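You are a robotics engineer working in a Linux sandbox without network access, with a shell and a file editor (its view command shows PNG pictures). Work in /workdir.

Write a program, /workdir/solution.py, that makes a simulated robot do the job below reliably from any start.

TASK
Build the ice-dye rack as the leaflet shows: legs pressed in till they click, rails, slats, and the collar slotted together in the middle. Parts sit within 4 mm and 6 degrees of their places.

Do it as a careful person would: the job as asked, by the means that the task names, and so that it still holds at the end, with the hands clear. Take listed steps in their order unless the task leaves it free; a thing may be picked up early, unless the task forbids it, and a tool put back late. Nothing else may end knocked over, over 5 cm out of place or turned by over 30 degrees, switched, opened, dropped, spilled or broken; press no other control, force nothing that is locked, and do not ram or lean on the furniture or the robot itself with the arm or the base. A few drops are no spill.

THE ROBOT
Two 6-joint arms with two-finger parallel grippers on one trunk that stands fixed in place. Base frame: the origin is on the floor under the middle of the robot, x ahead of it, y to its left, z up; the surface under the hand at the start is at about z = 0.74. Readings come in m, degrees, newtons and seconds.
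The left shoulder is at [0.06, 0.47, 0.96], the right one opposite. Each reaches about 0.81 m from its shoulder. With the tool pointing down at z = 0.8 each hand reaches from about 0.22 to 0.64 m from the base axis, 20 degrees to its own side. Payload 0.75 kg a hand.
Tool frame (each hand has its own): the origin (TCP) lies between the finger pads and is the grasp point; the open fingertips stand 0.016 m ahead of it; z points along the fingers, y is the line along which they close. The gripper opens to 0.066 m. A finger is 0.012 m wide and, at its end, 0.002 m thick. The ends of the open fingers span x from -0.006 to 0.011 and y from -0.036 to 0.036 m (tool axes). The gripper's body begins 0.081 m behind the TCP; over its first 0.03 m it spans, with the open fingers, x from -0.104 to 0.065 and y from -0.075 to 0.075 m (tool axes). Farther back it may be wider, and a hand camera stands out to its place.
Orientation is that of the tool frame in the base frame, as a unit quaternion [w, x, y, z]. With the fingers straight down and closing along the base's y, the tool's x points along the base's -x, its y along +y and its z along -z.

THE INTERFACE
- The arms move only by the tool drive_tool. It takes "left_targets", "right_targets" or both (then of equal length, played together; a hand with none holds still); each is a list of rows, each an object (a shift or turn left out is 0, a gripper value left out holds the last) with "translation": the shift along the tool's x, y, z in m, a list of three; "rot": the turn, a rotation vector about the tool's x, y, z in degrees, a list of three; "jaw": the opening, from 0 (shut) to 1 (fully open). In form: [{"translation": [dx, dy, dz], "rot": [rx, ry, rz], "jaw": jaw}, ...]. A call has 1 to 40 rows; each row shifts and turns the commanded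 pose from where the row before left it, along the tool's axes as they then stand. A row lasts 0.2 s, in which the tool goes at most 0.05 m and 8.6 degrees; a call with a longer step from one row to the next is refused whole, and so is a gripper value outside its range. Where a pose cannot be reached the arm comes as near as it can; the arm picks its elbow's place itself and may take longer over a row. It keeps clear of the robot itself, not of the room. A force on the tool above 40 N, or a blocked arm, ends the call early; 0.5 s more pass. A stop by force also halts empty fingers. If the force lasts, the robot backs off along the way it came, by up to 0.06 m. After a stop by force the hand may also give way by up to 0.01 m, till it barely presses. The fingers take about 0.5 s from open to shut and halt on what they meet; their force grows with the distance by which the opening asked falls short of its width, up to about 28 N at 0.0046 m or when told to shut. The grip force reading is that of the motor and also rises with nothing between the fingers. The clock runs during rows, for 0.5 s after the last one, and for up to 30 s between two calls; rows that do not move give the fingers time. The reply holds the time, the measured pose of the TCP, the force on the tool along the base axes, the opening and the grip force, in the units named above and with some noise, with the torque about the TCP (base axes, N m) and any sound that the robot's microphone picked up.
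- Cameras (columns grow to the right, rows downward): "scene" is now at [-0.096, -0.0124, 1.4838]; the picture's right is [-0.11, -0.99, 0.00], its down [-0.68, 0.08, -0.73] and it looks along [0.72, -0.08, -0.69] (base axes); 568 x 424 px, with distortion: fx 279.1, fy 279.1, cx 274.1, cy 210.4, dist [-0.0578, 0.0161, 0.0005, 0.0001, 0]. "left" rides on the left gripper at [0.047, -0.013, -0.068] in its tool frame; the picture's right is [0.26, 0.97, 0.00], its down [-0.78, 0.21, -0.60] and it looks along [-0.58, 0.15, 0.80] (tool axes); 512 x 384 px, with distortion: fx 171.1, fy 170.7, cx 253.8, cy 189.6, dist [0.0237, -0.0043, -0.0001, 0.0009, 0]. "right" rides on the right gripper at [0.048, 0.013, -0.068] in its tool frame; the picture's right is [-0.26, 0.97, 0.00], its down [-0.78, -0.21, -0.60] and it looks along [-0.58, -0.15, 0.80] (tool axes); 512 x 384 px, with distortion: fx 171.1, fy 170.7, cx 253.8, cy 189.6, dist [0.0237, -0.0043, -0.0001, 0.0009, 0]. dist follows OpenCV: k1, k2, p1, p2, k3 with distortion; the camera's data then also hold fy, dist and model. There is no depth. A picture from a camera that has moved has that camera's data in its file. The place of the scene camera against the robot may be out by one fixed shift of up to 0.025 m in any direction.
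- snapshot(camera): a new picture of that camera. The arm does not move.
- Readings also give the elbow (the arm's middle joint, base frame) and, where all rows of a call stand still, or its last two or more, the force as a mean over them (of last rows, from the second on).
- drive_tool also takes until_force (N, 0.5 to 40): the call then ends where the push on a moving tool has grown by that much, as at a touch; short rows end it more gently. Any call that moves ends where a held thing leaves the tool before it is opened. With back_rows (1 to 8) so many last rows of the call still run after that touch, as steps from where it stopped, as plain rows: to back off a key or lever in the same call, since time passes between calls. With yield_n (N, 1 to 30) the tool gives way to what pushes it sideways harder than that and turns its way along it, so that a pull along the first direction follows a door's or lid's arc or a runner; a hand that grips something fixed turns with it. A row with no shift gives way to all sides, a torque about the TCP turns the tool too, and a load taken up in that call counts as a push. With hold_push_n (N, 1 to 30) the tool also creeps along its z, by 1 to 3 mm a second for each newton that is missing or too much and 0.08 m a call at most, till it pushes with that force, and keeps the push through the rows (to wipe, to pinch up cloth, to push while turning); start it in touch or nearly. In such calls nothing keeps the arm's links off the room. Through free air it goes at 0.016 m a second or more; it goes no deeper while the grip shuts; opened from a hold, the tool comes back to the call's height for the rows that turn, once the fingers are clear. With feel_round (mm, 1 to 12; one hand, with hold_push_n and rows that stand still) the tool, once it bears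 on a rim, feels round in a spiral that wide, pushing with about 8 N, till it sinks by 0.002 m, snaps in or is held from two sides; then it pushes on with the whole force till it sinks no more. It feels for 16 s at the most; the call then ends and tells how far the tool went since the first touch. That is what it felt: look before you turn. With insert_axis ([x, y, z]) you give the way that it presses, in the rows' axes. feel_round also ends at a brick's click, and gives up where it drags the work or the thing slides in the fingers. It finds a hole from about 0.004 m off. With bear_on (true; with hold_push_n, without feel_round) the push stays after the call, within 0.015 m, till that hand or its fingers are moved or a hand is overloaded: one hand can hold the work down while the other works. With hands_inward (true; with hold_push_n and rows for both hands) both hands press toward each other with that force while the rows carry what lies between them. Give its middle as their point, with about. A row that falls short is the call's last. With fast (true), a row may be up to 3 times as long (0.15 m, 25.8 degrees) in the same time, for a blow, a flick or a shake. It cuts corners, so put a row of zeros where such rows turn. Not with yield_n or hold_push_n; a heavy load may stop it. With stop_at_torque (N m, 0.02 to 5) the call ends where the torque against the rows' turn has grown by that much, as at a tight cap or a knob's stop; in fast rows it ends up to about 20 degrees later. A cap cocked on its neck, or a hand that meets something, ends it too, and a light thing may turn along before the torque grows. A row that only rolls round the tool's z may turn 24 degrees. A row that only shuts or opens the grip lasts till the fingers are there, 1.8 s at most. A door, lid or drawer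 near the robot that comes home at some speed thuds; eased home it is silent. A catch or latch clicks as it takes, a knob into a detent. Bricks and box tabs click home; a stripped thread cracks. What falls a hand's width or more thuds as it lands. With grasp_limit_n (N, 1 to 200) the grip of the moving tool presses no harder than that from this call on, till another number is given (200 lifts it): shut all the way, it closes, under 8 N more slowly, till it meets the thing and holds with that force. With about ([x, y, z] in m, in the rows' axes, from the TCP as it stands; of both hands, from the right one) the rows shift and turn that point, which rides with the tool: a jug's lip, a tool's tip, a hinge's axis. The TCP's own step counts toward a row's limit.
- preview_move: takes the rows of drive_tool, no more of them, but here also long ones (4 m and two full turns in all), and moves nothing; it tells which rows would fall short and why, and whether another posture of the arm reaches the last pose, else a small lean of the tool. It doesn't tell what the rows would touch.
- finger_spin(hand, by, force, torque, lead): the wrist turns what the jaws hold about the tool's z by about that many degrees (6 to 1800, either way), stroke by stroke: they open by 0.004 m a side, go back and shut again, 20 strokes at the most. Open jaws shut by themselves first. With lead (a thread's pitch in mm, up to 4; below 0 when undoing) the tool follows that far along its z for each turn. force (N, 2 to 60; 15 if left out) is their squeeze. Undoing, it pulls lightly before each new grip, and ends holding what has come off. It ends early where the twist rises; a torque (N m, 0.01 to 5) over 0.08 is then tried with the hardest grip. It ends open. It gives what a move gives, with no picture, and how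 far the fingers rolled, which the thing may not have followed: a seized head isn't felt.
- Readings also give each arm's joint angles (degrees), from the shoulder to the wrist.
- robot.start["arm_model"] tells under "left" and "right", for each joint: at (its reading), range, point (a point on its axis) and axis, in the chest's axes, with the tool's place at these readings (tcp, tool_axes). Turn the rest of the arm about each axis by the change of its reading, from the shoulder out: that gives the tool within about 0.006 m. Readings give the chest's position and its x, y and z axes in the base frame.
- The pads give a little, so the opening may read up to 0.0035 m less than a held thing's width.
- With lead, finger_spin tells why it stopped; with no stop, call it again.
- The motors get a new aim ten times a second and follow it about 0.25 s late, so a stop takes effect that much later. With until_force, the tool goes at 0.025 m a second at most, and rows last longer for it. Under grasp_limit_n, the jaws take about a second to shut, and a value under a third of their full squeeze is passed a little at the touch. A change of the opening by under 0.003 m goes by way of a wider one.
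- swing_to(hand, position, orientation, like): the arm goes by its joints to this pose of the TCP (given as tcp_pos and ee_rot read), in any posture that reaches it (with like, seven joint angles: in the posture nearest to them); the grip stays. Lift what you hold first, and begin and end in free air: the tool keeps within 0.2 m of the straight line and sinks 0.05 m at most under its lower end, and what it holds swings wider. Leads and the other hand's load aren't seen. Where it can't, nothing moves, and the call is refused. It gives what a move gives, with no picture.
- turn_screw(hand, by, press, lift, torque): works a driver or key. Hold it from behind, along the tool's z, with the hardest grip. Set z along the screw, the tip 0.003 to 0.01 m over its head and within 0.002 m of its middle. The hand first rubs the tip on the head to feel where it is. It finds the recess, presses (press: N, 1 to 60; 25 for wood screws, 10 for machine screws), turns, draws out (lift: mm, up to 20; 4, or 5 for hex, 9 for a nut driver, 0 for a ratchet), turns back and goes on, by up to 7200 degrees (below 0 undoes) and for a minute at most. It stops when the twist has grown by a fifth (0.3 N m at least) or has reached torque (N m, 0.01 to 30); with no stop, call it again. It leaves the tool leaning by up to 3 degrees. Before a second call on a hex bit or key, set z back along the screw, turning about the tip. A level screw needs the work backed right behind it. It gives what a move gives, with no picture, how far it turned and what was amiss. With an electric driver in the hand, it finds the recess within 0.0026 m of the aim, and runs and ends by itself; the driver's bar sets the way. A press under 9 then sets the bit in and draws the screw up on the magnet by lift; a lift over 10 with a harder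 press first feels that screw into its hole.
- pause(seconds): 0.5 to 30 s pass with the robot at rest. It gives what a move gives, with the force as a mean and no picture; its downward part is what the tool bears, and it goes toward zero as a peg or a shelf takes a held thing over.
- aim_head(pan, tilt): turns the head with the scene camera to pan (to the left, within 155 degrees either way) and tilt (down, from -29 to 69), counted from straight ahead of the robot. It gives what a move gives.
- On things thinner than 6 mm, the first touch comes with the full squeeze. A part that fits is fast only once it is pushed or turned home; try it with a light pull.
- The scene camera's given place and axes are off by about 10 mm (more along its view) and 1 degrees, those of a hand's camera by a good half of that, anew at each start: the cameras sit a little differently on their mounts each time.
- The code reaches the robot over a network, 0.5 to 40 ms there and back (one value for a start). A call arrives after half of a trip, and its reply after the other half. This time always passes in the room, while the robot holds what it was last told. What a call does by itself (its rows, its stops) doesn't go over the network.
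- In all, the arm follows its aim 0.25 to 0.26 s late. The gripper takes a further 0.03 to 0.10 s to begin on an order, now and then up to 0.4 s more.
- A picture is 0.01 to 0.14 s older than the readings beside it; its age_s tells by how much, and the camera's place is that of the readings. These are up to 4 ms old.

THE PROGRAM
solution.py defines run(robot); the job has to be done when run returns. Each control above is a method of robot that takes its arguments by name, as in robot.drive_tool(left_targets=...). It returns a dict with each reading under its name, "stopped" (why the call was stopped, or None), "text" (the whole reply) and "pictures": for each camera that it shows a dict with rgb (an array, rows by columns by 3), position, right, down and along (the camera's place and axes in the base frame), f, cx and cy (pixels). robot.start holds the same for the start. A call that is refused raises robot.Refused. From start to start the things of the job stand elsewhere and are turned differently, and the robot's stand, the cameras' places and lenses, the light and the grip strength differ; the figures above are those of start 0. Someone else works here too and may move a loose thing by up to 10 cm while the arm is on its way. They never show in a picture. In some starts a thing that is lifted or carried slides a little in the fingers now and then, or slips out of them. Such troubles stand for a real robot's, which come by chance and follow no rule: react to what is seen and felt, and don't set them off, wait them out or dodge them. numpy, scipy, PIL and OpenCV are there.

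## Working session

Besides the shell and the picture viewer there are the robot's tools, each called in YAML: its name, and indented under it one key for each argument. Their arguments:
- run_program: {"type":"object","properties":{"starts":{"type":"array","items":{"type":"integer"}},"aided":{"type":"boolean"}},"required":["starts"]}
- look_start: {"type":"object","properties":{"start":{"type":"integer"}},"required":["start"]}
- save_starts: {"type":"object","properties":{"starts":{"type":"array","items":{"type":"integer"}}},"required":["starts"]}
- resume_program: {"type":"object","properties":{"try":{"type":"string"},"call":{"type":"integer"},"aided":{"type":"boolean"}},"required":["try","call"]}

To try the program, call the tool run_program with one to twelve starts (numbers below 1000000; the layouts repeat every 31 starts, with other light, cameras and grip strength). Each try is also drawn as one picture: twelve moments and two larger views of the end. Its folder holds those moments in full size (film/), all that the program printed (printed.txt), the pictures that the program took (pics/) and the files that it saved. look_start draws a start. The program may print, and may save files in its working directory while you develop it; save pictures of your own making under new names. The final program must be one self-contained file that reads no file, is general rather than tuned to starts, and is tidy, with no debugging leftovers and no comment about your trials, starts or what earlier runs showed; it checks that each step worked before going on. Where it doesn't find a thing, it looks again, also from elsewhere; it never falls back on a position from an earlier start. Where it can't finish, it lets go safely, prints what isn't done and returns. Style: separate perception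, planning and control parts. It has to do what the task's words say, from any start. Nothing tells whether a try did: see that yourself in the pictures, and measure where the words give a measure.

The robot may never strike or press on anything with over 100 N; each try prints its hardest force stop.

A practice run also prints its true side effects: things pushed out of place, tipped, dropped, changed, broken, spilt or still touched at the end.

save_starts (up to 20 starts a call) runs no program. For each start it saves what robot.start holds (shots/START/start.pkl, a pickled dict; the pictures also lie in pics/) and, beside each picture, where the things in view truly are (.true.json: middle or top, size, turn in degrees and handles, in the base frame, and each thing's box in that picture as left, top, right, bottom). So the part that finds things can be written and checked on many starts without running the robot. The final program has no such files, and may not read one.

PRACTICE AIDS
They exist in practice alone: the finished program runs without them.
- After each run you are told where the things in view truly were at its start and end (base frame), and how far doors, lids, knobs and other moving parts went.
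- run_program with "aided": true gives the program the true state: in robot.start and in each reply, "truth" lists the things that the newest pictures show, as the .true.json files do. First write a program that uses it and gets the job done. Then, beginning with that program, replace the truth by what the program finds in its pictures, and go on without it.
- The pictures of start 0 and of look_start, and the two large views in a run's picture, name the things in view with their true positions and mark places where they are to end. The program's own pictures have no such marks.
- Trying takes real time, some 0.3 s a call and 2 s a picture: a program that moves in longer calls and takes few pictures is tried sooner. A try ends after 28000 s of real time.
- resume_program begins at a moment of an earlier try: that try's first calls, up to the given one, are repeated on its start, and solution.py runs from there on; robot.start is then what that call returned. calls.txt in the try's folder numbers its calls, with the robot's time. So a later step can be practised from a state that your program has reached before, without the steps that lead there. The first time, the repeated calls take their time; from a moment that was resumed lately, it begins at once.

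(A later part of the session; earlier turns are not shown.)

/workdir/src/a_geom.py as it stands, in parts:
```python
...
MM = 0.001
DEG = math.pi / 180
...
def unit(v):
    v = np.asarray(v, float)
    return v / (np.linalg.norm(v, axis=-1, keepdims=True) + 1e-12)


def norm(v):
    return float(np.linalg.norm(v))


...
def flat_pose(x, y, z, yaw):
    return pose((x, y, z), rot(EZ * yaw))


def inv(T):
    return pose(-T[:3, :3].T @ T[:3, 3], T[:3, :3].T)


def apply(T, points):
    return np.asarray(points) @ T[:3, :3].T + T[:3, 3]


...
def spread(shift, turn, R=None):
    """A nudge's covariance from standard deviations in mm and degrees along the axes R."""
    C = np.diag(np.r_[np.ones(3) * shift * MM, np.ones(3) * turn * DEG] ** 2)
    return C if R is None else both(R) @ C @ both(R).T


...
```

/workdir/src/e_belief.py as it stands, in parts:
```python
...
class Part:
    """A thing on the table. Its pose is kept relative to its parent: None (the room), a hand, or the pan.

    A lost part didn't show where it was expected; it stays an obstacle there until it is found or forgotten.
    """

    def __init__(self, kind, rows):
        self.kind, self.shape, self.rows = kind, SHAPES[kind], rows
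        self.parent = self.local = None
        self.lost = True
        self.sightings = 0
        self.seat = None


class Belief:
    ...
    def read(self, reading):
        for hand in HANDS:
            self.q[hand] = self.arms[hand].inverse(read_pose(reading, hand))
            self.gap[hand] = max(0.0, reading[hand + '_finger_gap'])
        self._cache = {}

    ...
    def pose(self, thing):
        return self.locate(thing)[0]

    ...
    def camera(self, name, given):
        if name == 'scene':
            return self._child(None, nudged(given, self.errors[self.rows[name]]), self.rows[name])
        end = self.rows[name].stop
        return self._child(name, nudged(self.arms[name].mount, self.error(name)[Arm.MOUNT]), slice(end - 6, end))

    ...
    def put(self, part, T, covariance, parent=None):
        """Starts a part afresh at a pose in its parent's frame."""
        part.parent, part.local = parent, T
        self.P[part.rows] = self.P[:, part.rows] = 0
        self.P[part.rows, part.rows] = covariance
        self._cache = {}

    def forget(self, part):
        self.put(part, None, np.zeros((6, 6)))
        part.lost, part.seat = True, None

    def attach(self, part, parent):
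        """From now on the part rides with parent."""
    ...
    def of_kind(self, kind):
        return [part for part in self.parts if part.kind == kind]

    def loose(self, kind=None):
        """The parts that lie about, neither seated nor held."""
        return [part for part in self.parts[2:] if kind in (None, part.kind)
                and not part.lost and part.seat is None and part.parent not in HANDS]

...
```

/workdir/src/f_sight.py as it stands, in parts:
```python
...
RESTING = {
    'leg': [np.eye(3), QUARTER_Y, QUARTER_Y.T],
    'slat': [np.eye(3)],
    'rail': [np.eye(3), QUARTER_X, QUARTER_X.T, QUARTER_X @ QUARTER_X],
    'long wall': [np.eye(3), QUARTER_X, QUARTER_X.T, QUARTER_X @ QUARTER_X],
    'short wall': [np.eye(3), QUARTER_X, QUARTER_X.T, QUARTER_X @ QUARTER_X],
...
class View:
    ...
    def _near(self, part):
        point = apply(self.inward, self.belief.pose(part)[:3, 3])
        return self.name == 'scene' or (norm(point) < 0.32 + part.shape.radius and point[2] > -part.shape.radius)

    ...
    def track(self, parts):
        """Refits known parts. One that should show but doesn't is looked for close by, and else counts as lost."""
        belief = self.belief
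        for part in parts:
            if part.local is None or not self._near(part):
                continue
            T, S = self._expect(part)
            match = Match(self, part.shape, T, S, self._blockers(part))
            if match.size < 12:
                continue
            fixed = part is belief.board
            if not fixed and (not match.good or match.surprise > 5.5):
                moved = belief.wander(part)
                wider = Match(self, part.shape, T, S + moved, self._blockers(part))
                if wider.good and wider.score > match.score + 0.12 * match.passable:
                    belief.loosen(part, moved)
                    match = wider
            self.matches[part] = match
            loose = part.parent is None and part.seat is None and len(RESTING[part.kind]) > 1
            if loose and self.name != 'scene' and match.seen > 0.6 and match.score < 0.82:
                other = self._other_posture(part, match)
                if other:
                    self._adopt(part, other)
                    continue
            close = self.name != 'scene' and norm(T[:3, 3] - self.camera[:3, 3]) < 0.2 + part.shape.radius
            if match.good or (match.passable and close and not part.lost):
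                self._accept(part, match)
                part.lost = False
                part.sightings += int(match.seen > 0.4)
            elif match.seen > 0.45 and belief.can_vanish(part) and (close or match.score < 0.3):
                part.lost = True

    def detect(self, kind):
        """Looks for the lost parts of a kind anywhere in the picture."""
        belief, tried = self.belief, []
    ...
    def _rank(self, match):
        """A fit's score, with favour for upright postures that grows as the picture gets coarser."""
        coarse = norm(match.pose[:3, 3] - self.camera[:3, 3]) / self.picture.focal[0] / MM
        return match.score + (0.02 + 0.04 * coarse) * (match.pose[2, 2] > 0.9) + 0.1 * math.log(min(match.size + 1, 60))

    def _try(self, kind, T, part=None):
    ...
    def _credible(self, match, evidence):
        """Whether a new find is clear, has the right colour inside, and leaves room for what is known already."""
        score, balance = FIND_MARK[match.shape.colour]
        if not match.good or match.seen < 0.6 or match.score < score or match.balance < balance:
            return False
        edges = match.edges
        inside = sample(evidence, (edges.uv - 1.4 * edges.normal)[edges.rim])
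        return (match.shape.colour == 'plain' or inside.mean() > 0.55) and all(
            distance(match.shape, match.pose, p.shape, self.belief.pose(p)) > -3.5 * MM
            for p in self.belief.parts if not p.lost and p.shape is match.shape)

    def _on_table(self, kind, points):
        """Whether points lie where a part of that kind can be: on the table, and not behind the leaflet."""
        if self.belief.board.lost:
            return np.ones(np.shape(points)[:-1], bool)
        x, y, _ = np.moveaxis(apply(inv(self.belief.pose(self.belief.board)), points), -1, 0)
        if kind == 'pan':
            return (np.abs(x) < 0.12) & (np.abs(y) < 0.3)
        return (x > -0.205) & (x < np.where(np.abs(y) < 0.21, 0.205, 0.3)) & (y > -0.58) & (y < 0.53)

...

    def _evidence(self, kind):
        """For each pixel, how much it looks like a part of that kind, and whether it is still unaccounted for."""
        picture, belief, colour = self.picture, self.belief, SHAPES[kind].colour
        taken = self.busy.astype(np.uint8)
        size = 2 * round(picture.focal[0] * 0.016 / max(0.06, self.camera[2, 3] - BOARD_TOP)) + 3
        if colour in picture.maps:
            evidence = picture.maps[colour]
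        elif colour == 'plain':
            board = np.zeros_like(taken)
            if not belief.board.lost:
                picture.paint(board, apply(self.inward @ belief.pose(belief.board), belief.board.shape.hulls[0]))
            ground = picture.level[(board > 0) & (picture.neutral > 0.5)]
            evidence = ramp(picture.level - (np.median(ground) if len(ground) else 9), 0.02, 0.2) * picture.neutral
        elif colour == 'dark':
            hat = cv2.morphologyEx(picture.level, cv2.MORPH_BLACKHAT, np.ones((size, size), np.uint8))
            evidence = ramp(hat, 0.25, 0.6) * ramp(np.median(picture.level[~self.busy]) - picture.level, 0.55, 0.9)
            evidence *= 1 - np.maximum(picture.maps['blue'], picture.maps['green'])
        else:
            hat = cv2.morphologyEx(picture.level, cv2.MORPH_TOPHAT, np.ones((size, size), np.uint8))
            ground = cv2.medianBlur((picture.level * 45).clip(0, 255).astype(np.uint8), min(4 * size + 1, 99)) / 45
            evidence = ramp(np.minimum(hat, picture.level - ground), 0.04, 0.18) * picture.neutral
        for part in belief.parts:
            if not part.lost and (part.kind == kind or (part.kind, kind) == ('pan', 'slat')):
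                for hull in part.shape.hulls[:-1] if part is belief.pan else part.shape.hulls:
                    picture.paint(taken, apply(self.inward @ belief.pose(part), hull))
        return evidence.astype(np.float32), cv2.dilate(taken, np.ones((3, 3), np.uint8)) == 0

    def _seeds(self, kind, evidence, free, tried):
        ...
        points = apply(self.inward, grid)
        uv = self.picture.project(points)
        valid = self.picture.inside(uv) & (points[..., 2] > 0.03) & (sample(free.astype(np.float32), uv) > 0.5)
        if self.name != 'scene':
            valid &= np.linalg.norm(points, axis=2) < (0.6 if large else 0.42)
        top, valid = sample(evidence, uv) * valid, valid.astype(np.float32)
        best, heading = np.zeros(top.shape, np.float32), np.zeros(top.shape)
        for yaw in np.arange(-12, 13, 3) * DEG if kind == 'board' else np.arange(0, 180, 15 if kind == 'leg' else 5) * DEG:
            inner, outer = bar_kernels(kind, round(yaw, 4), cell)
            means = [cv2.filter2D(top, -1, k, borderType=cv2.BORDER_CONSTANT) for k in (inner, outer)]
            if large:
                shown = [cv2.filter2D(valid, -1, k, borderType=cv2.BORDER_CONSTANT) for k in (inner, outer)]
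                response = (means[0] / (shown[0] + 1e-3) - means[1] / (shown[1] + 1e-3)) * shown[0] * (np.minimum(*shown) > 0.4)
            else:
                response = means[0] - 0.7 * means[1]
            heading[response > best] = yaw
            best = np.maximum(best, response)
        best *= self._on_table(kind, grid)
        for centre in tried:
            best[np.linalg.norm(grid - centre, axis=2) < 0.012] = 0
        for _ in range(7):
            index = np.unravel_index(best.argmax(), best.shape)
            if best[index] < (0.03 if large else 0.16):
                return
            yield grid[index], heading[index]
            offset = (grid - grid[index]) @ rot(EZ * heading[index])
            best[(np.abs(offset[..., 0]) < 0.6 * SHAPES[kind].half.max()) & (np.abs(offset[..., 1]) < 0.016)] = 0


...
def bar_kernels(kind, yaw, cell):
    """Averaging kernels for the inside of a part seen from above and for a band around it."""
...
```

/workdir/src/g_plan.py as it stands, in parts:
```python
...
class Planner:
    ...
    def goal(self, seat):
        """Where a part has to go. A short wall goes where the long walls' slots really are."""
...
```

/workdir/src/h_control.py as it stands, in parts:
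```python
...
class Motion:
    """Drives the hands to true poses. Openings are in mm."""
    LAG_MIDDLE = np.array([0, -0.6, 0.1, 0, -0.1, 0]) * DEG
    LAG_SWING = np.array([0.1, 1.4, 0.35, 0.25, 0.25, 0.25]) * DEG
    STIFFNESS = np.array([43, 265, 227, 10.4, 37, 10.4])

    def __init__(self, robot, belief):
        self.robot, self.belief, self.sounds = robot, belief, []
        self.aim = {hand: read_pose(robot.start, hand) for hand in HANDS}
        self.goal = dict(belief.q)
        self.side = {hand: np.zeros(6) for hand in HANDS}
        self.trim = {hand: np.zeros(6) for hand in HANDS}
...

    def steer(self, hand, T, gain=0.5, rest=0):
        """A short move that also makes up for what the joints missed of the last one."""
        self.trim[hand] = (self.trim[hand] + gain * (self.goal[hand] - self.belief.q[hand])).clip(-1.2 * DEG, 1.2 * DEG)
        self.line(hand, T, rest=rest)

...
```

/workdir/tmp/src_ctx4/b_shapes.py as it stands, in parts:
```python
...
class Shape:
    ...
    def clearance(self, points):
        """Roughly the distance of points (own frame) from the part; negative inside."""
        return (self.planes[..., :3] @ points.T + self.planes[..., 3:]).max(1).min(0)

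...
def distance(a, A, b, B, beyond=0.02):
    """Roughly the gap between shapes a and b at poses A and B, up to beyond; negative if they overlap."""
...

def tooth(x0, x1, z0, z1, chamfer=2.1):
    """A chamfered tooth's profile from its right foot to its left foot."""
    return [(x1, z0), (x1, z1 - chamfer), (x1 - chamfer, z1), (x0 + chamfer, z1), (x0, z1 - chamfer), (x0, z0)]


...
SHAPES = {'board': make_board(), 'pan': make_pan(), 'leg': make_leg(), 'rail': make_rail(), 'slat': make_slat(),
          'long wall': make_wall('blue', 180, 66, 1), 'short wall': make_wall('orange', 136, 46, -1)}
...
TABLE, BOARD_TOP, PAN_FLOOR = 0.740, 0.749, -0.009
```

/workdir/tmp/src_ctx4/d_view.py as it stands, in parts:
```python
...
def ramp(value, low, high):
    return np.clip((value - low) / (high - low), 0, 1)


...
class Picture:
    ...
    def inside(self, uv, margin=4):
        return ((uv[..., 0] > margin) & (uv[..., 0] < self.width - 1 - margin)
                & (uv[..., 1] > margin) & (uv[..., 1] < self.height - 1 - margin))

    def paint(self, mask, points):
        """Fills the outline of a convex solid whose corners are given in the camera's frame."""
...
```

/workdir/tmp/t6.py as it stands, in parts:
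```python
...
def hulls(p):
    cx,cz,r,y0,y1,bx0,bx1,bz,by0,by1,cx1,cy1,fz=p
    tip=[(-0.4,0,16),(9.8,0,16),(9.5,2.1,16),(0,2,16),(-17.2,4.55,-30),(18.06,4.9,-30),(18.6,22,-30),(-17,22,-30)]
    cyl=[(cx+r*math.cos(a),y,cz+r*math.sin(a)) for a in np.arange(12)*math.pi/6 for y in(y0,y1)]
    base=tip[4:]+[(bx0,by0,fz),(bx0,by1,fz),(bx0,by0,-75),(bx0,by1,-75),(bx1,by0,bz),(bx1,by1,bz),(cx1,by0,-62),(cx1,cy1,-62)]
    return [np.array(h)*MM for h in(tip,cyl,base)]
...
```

```bash
cd /workdir; rm -rf tmp/src_ctx5; cp -r src tmp/src_ctx5
python3 - <<'EOF'
import re
def sub(f,a,b,n=1):
    s=open(f).read(); assert s.count(a)>=1,(f,a); open(f,'w').write(s.replace(a,b) if n==0 else s.replace(a,b,n))
# ---- control
f='src/h_control.py'
sub(f,"""    LAG_MIDDLE = np.array([0, -0.6, 0.1, 0, -0.1, 0]) * DEG
    LAG_SWING = np.array([0.1, 1.4, 0.35, 0.25, 0.25, 0.25]) * DEG""","""    LAG_MIDDLE = np.array([0, -0.65, 0.1, 0, -0.1, 0]) * DEG
    LAG_SWING = np.array([0.15, 1.05, 0.35, 0.17, 0.2, 0.17]) * DEG""")
sub(f,'''    def steer(self, hand, T, gain=0.5, rest=0):
        """A short move that also makes up for what the joints missed of the last one."""
        self.trim[hand] = (self.trim[hand] + gain * (self.goal[hand] - self.belief.q[hand])).clip(-1.2 * DEG, 1.2 * DEG)
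''','''    def steer(self, hand, T, rest=0):
        """A short move that also makes up for half of what the joints missed of the last one."""
        self.trim[hand] = (self.trim[hand] + 0.5 * (self.goal[hand] - self.belief.q[hand])).clip(-1.2 * DEG, 1.2 * DEG)
''')
# ---- shapes
f='src/b_shapes.py'
sub(f,'''def tooth(x0''','''def coincide(shape, A, B):
    """Whether two parts of one shape would have to pass through each other."""
    core = np.linspace(-0.8, 0.8, 17)[:, None] * shape.half * (shape.half == shape.half.max())
    return shape.clearance(apply(inv(A) @ B, core)).min() < 0.3 * shape.half.min()


def tooth(x0''')
# ---- sight
f='src/f_sight.py'
sub(f,'''            if part.local is None or not self._near(part):
                continue
''','''            in_own_shade = part.parent == self.name and part.kind == 'slat'
            if not part.sightings or in_own_shade or not self._near(part):
                continue
''')
sub(f,'''            loose = part.parent is None and part.seat is None and len(RESTING[part.kind]) > 1
            if loose and self.name != 'scene' and match.seen > 0.6 and match.score < 0.82:
''','''            loose = part.parent is None and part.seat is None and len(RESTING[part.kind]) > 1
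            if loose and self.name != 'scene' and match.seen > 0.6 and match.score < 0.82:
''')
sub(f,'''                part.lost = True

    def detect''','''                part.lost = True
        belief.drop_doubles()

    def detect''')
sub(f,'''        """A fit's score, with favour for upright postures that grows as the picture gets coarser."""
        coarse = norm(match.pose[:3, 3] - self.camera[:3, 3]) / self.picture.focal[0] / MM
        return match.score + (0.02 + 0.04 * coarse) * (match.pose[2, 2] > 0.9) + 0.1 * math.log(min(match.size + 1, 60))
''','''        """A fit's score, with favour for upright postures where the picture is coarse or shows the part edge-on."""
        eye = inv(match.pose)[:3, :] @ self.camera[:, 3]
        coarse, edge_on = norm(eye) / self.picture.focal[0] / MM, ramp(abs(unit(eye)[1]), 0.35, 0.15)
        favour = (0.02 + 0.04 * coarse) * (match.pose[2, 2] > 0.9) - (0.03 + 0.25 * edge_on) * (match.pose[2, 2] < -0.9)
        return match.score + favour + 0.1 * math.log(min(match.size + 1, 60))
''')
sub(f,'''        return (match.shape.colour == 'plain' or inside.mean() > 0.55) and all(
            distance(match.shape, match.pose, p.shape, self.belief.pose(p)) > -3.5 * MM
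            for p in self.belief.parts if not p.lost and p.shape is match.shape)
''','''        return (match.shape.colour == 'plain' or inside.mean() > 0.55) and not any(
            coincide(p.shape, match.pose, self.belief.pose(p)) for p in self.belief.parts if not p.lost and p.shape is match.shape)
''')
sub(f,"return (x > -0.205) & (x <","return (x > -0.196) & (x <")
sub(f,'''        elif colour == 'plain':
            board = np.zeros_like(taken)
            if not belief.board.lost:
                picture.paint(board, apply(self.inward @ belief.pose(belief.board), belief.board.shape.hulls[0]))
            ground = picture.level[(board > 0) & (picture.neutral > 0.5)]
            evidence = ramp(picture.level - (np.median(ground) if len(ground) else 9), 0.02, 0.2) * picture.neutral
''','''        elif colour == 'plain':
            evidence = ramp(picture.level - self._board_level(), 0.02, 0.2) * picture.neutral
''')
sub(f,"ramp(np.median(picture.level[~self.busy]) - picture.level, 0.55, 0.9)","ramp(self._board_level() - picture.level, 0.45, 0.8)")
sub(f,'''    def _evidence(self, kind):''','''    def _board_level(self):
        """The board's brightness, or that of the whole picture if little of the board shows."""
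        picture, board = self.picture, self.belief.board
        mask = np.zeros(self.busy.shape, np.uint8)
        if not board.lost:
            picture.paint(mask, apply(self.inward @ self.belief.pose(board), board.shape.hulls[0]))
        levels = picture.level[(mask > 0) & (picture.neutral > 0.5) & ~self.busy]
        return np.median(levels if len(levels) > 1000 else picture.level[~self.cover])

    def _evidence(self, kind):''')
sub(f,'''            inner, outer = bar_kernels(kind, round(yaw, 4), cell)
            means = [cv2.filter2D(top, -1, k, borderType=cv2.BORDER_CONSTANT) for k in (inner, outer)]
            if large:
                shown = [cv2.filter2D(valid, -1, k, borderType=cv2.BORDER_CONSTANT) for k in (inner, outer)]
                response = (means[0] / (shown[0] + 1e-3) - means[1] / (shown[1] + 1e-3)) * shown[0] * (np.minimum(*shown) > 0.4)
            else:
                response = means[0] - 0.7 * means[1]
''','''            kernels = bar_kernels(kind, round(yaw, 4), cell)
            inner, outer = (cv2.filter2D(top, -1, k, borderType=cv2.BORDER_CONSTANT) for k in kernels)
            if large:
                shown = [cv2.filter2D(valid, -1, k, borderType=cv2.BORDER_CONSTANT) for k in kernels]
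                response = (inner / (shown[0] + 1e-3) - outer / (shown[1] + 1e-3)) * shown[0] * (np.minimum(*shown) > 0.4)
            else:
                step = np.round(np.array([math.sin(yaw), math.cos(yaw)]) * 2 * SHAPES[kind].half.max() / cell).astype(int)
                runs_on = np.maximum(np.roll(inner, step, (0, 1)), np.roll(inner, -step, (0, 1)))
                response = inner - 0.7 * outer - 0.4 * runs_on * (kind == 'leg')
''')
sub(f,"        for _ in range(7):\n            index","        for _ in range(9):\n            index")
# ---- belief
f='src/e_belief.py'
sub(f,'''        part.lost, part.seat = True, None

''','''        part.lost, part.seat, part.sightings = True, None, 0

    def mislay(self, part):
        """The part isn't where it was taken to be. It has to be found afresh, first near that place."""
        x, y, _ = self.pose(part)[:3, 3]
        self.put(part, flat_pose(x, y, BOARD_TOP, 0), spread(20, 5))
        part.lost, part.seat, part.sightings = True, None, 0

    def drop_doubles(self):
        """Where two entries have come to mean the same part, forgets the less trusted one."""
        for part in sorted(self.loose(), key=lambda part: part.sightings):
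            if any(other is not part and not other.lost and coincide(part.shape, self.pose(part), self.pose(other))
                   for other in self.of_kind(part.kind)):
                self.forget(part)

''')
sub(f,"    A lost part didn't show where it was expected; it stays an obstacle there until it is found or forgotten.\n","    A lost part didn't show where it was expected; it stays an obstacle there until it is found or forgotten.\n    One without sightings can't be tracked, only found afresh.\n")
EOF
grep -n "unit(eye)" src/f_sight.py; cat tmp/t13.py | head -60
```

```text
266:        coarse, edge_on = norm(eye) / self.picture.focal[0] / MM, ramp(abs(unit(eye)[1]), 0.35, 0.15)
exec(open('/workdir/tmp/off.py').read())
ims=[]
def line(b,tr):
    out,missed,false=compare(b,tr)
    return 'miss %s false %s post %s'%([m[0][:2] for m in missed],false,[(p.kind,round(a)) for p,e,a in out if abs(a)>20]),out
only=os.environ.get('ONLY')
for s in map(int,sys.argv[1:]):
    log=pickle.load(open(f'runs/010_start{s}/log.pkl','rb')); b=Belief(log[0][1])
    tr=json.load(open(glob.glob(f'shots/{s%31}/pics/*scene.true.json')[0])); tr=tr if isinstance(tr,list) else tr['things']
    known={(t['name'],tuple(np.round(t['centre'],2))):t for t in tr}
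    for e in log[1:]:
        if e[0]=='snap': known.update({(t['name'],tuple(np.round(t['centre'],2))):t for t in e[5]})
    tr=[]
    for t in known.values():
        if not any(u['name']==t['name'] and norm(np.array(u['centre'])-t['centre'])<0.012 for u in tr): tr.append(t)
    for e in log[1:]:
        if e[0]!='snap' or (only and e[1]!=only): continue
        t=time.time(); b.read(e[4]); v=View(b,e[1],e[3])
        if e[1]!='scene': v.align(); v.track([p for p in b.parts])
        for k in list(COUNTS)[e[1]!='scene':]: v.detect(k)
        txt,out=line(b,tr)
        if os.environ.get('V') or e is log[-1]: print(s,e[1],'%.1fs'%(time.time()-t),' '.join('%s%.2f'%(p.kind[:2],m.score) for p,m in v.matches.items()),'\n     ',txt)
        ims.append(overlay(v,2,(90,70,474,330)) if e[1]=='scene' else overlay(v,1.5 and 2)[::1,::1])
    print('   sight',[(p.kind[:2],p.sightings) for p in b.parts if not p.lost and p.sightings<2],'worst',[(p.kind[:2],e.round().tolist()) for p,e,a in out if norm(e)>12])
    if out: print('   off',compare.off*1000,'err',np.abs([e for p,e,a in out]).mean(0),np.abs([e for p,e,a in out]).max(0))
grid([cv2.resize(i,None,fx=.75,fy=.75,interpolation=cv2.INTER_AREA) if i.shape[1]>800 else i for i in ims[1:7]],3 if not only else 3)
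```

```bash
cd /workdir; wc -l src/*.py; cat mk.sh
```

```text
   129 src/a_geom.py
   296 src/b_shapes.py
   111 src/c_kin.py
   231 src/d_view.py
   204 src/e_belief.py
   428 src/f_sight.py
   464 src/g_plan.py
   109 src/h_control.py
   228 src/i_skills.py
   241 src/j_job.py
    50 src/xlib.py
    31 src/xlib2.py
   102 src/z_debug.py
  2624 total
#!/bin/bash
# usage: mk.sh [extra files...]  -> solution.py
cat src/[a-w]_*.py "$@" > solution.py && python3 -c "import ast;ast.parse(open('solution.py').read())"
```

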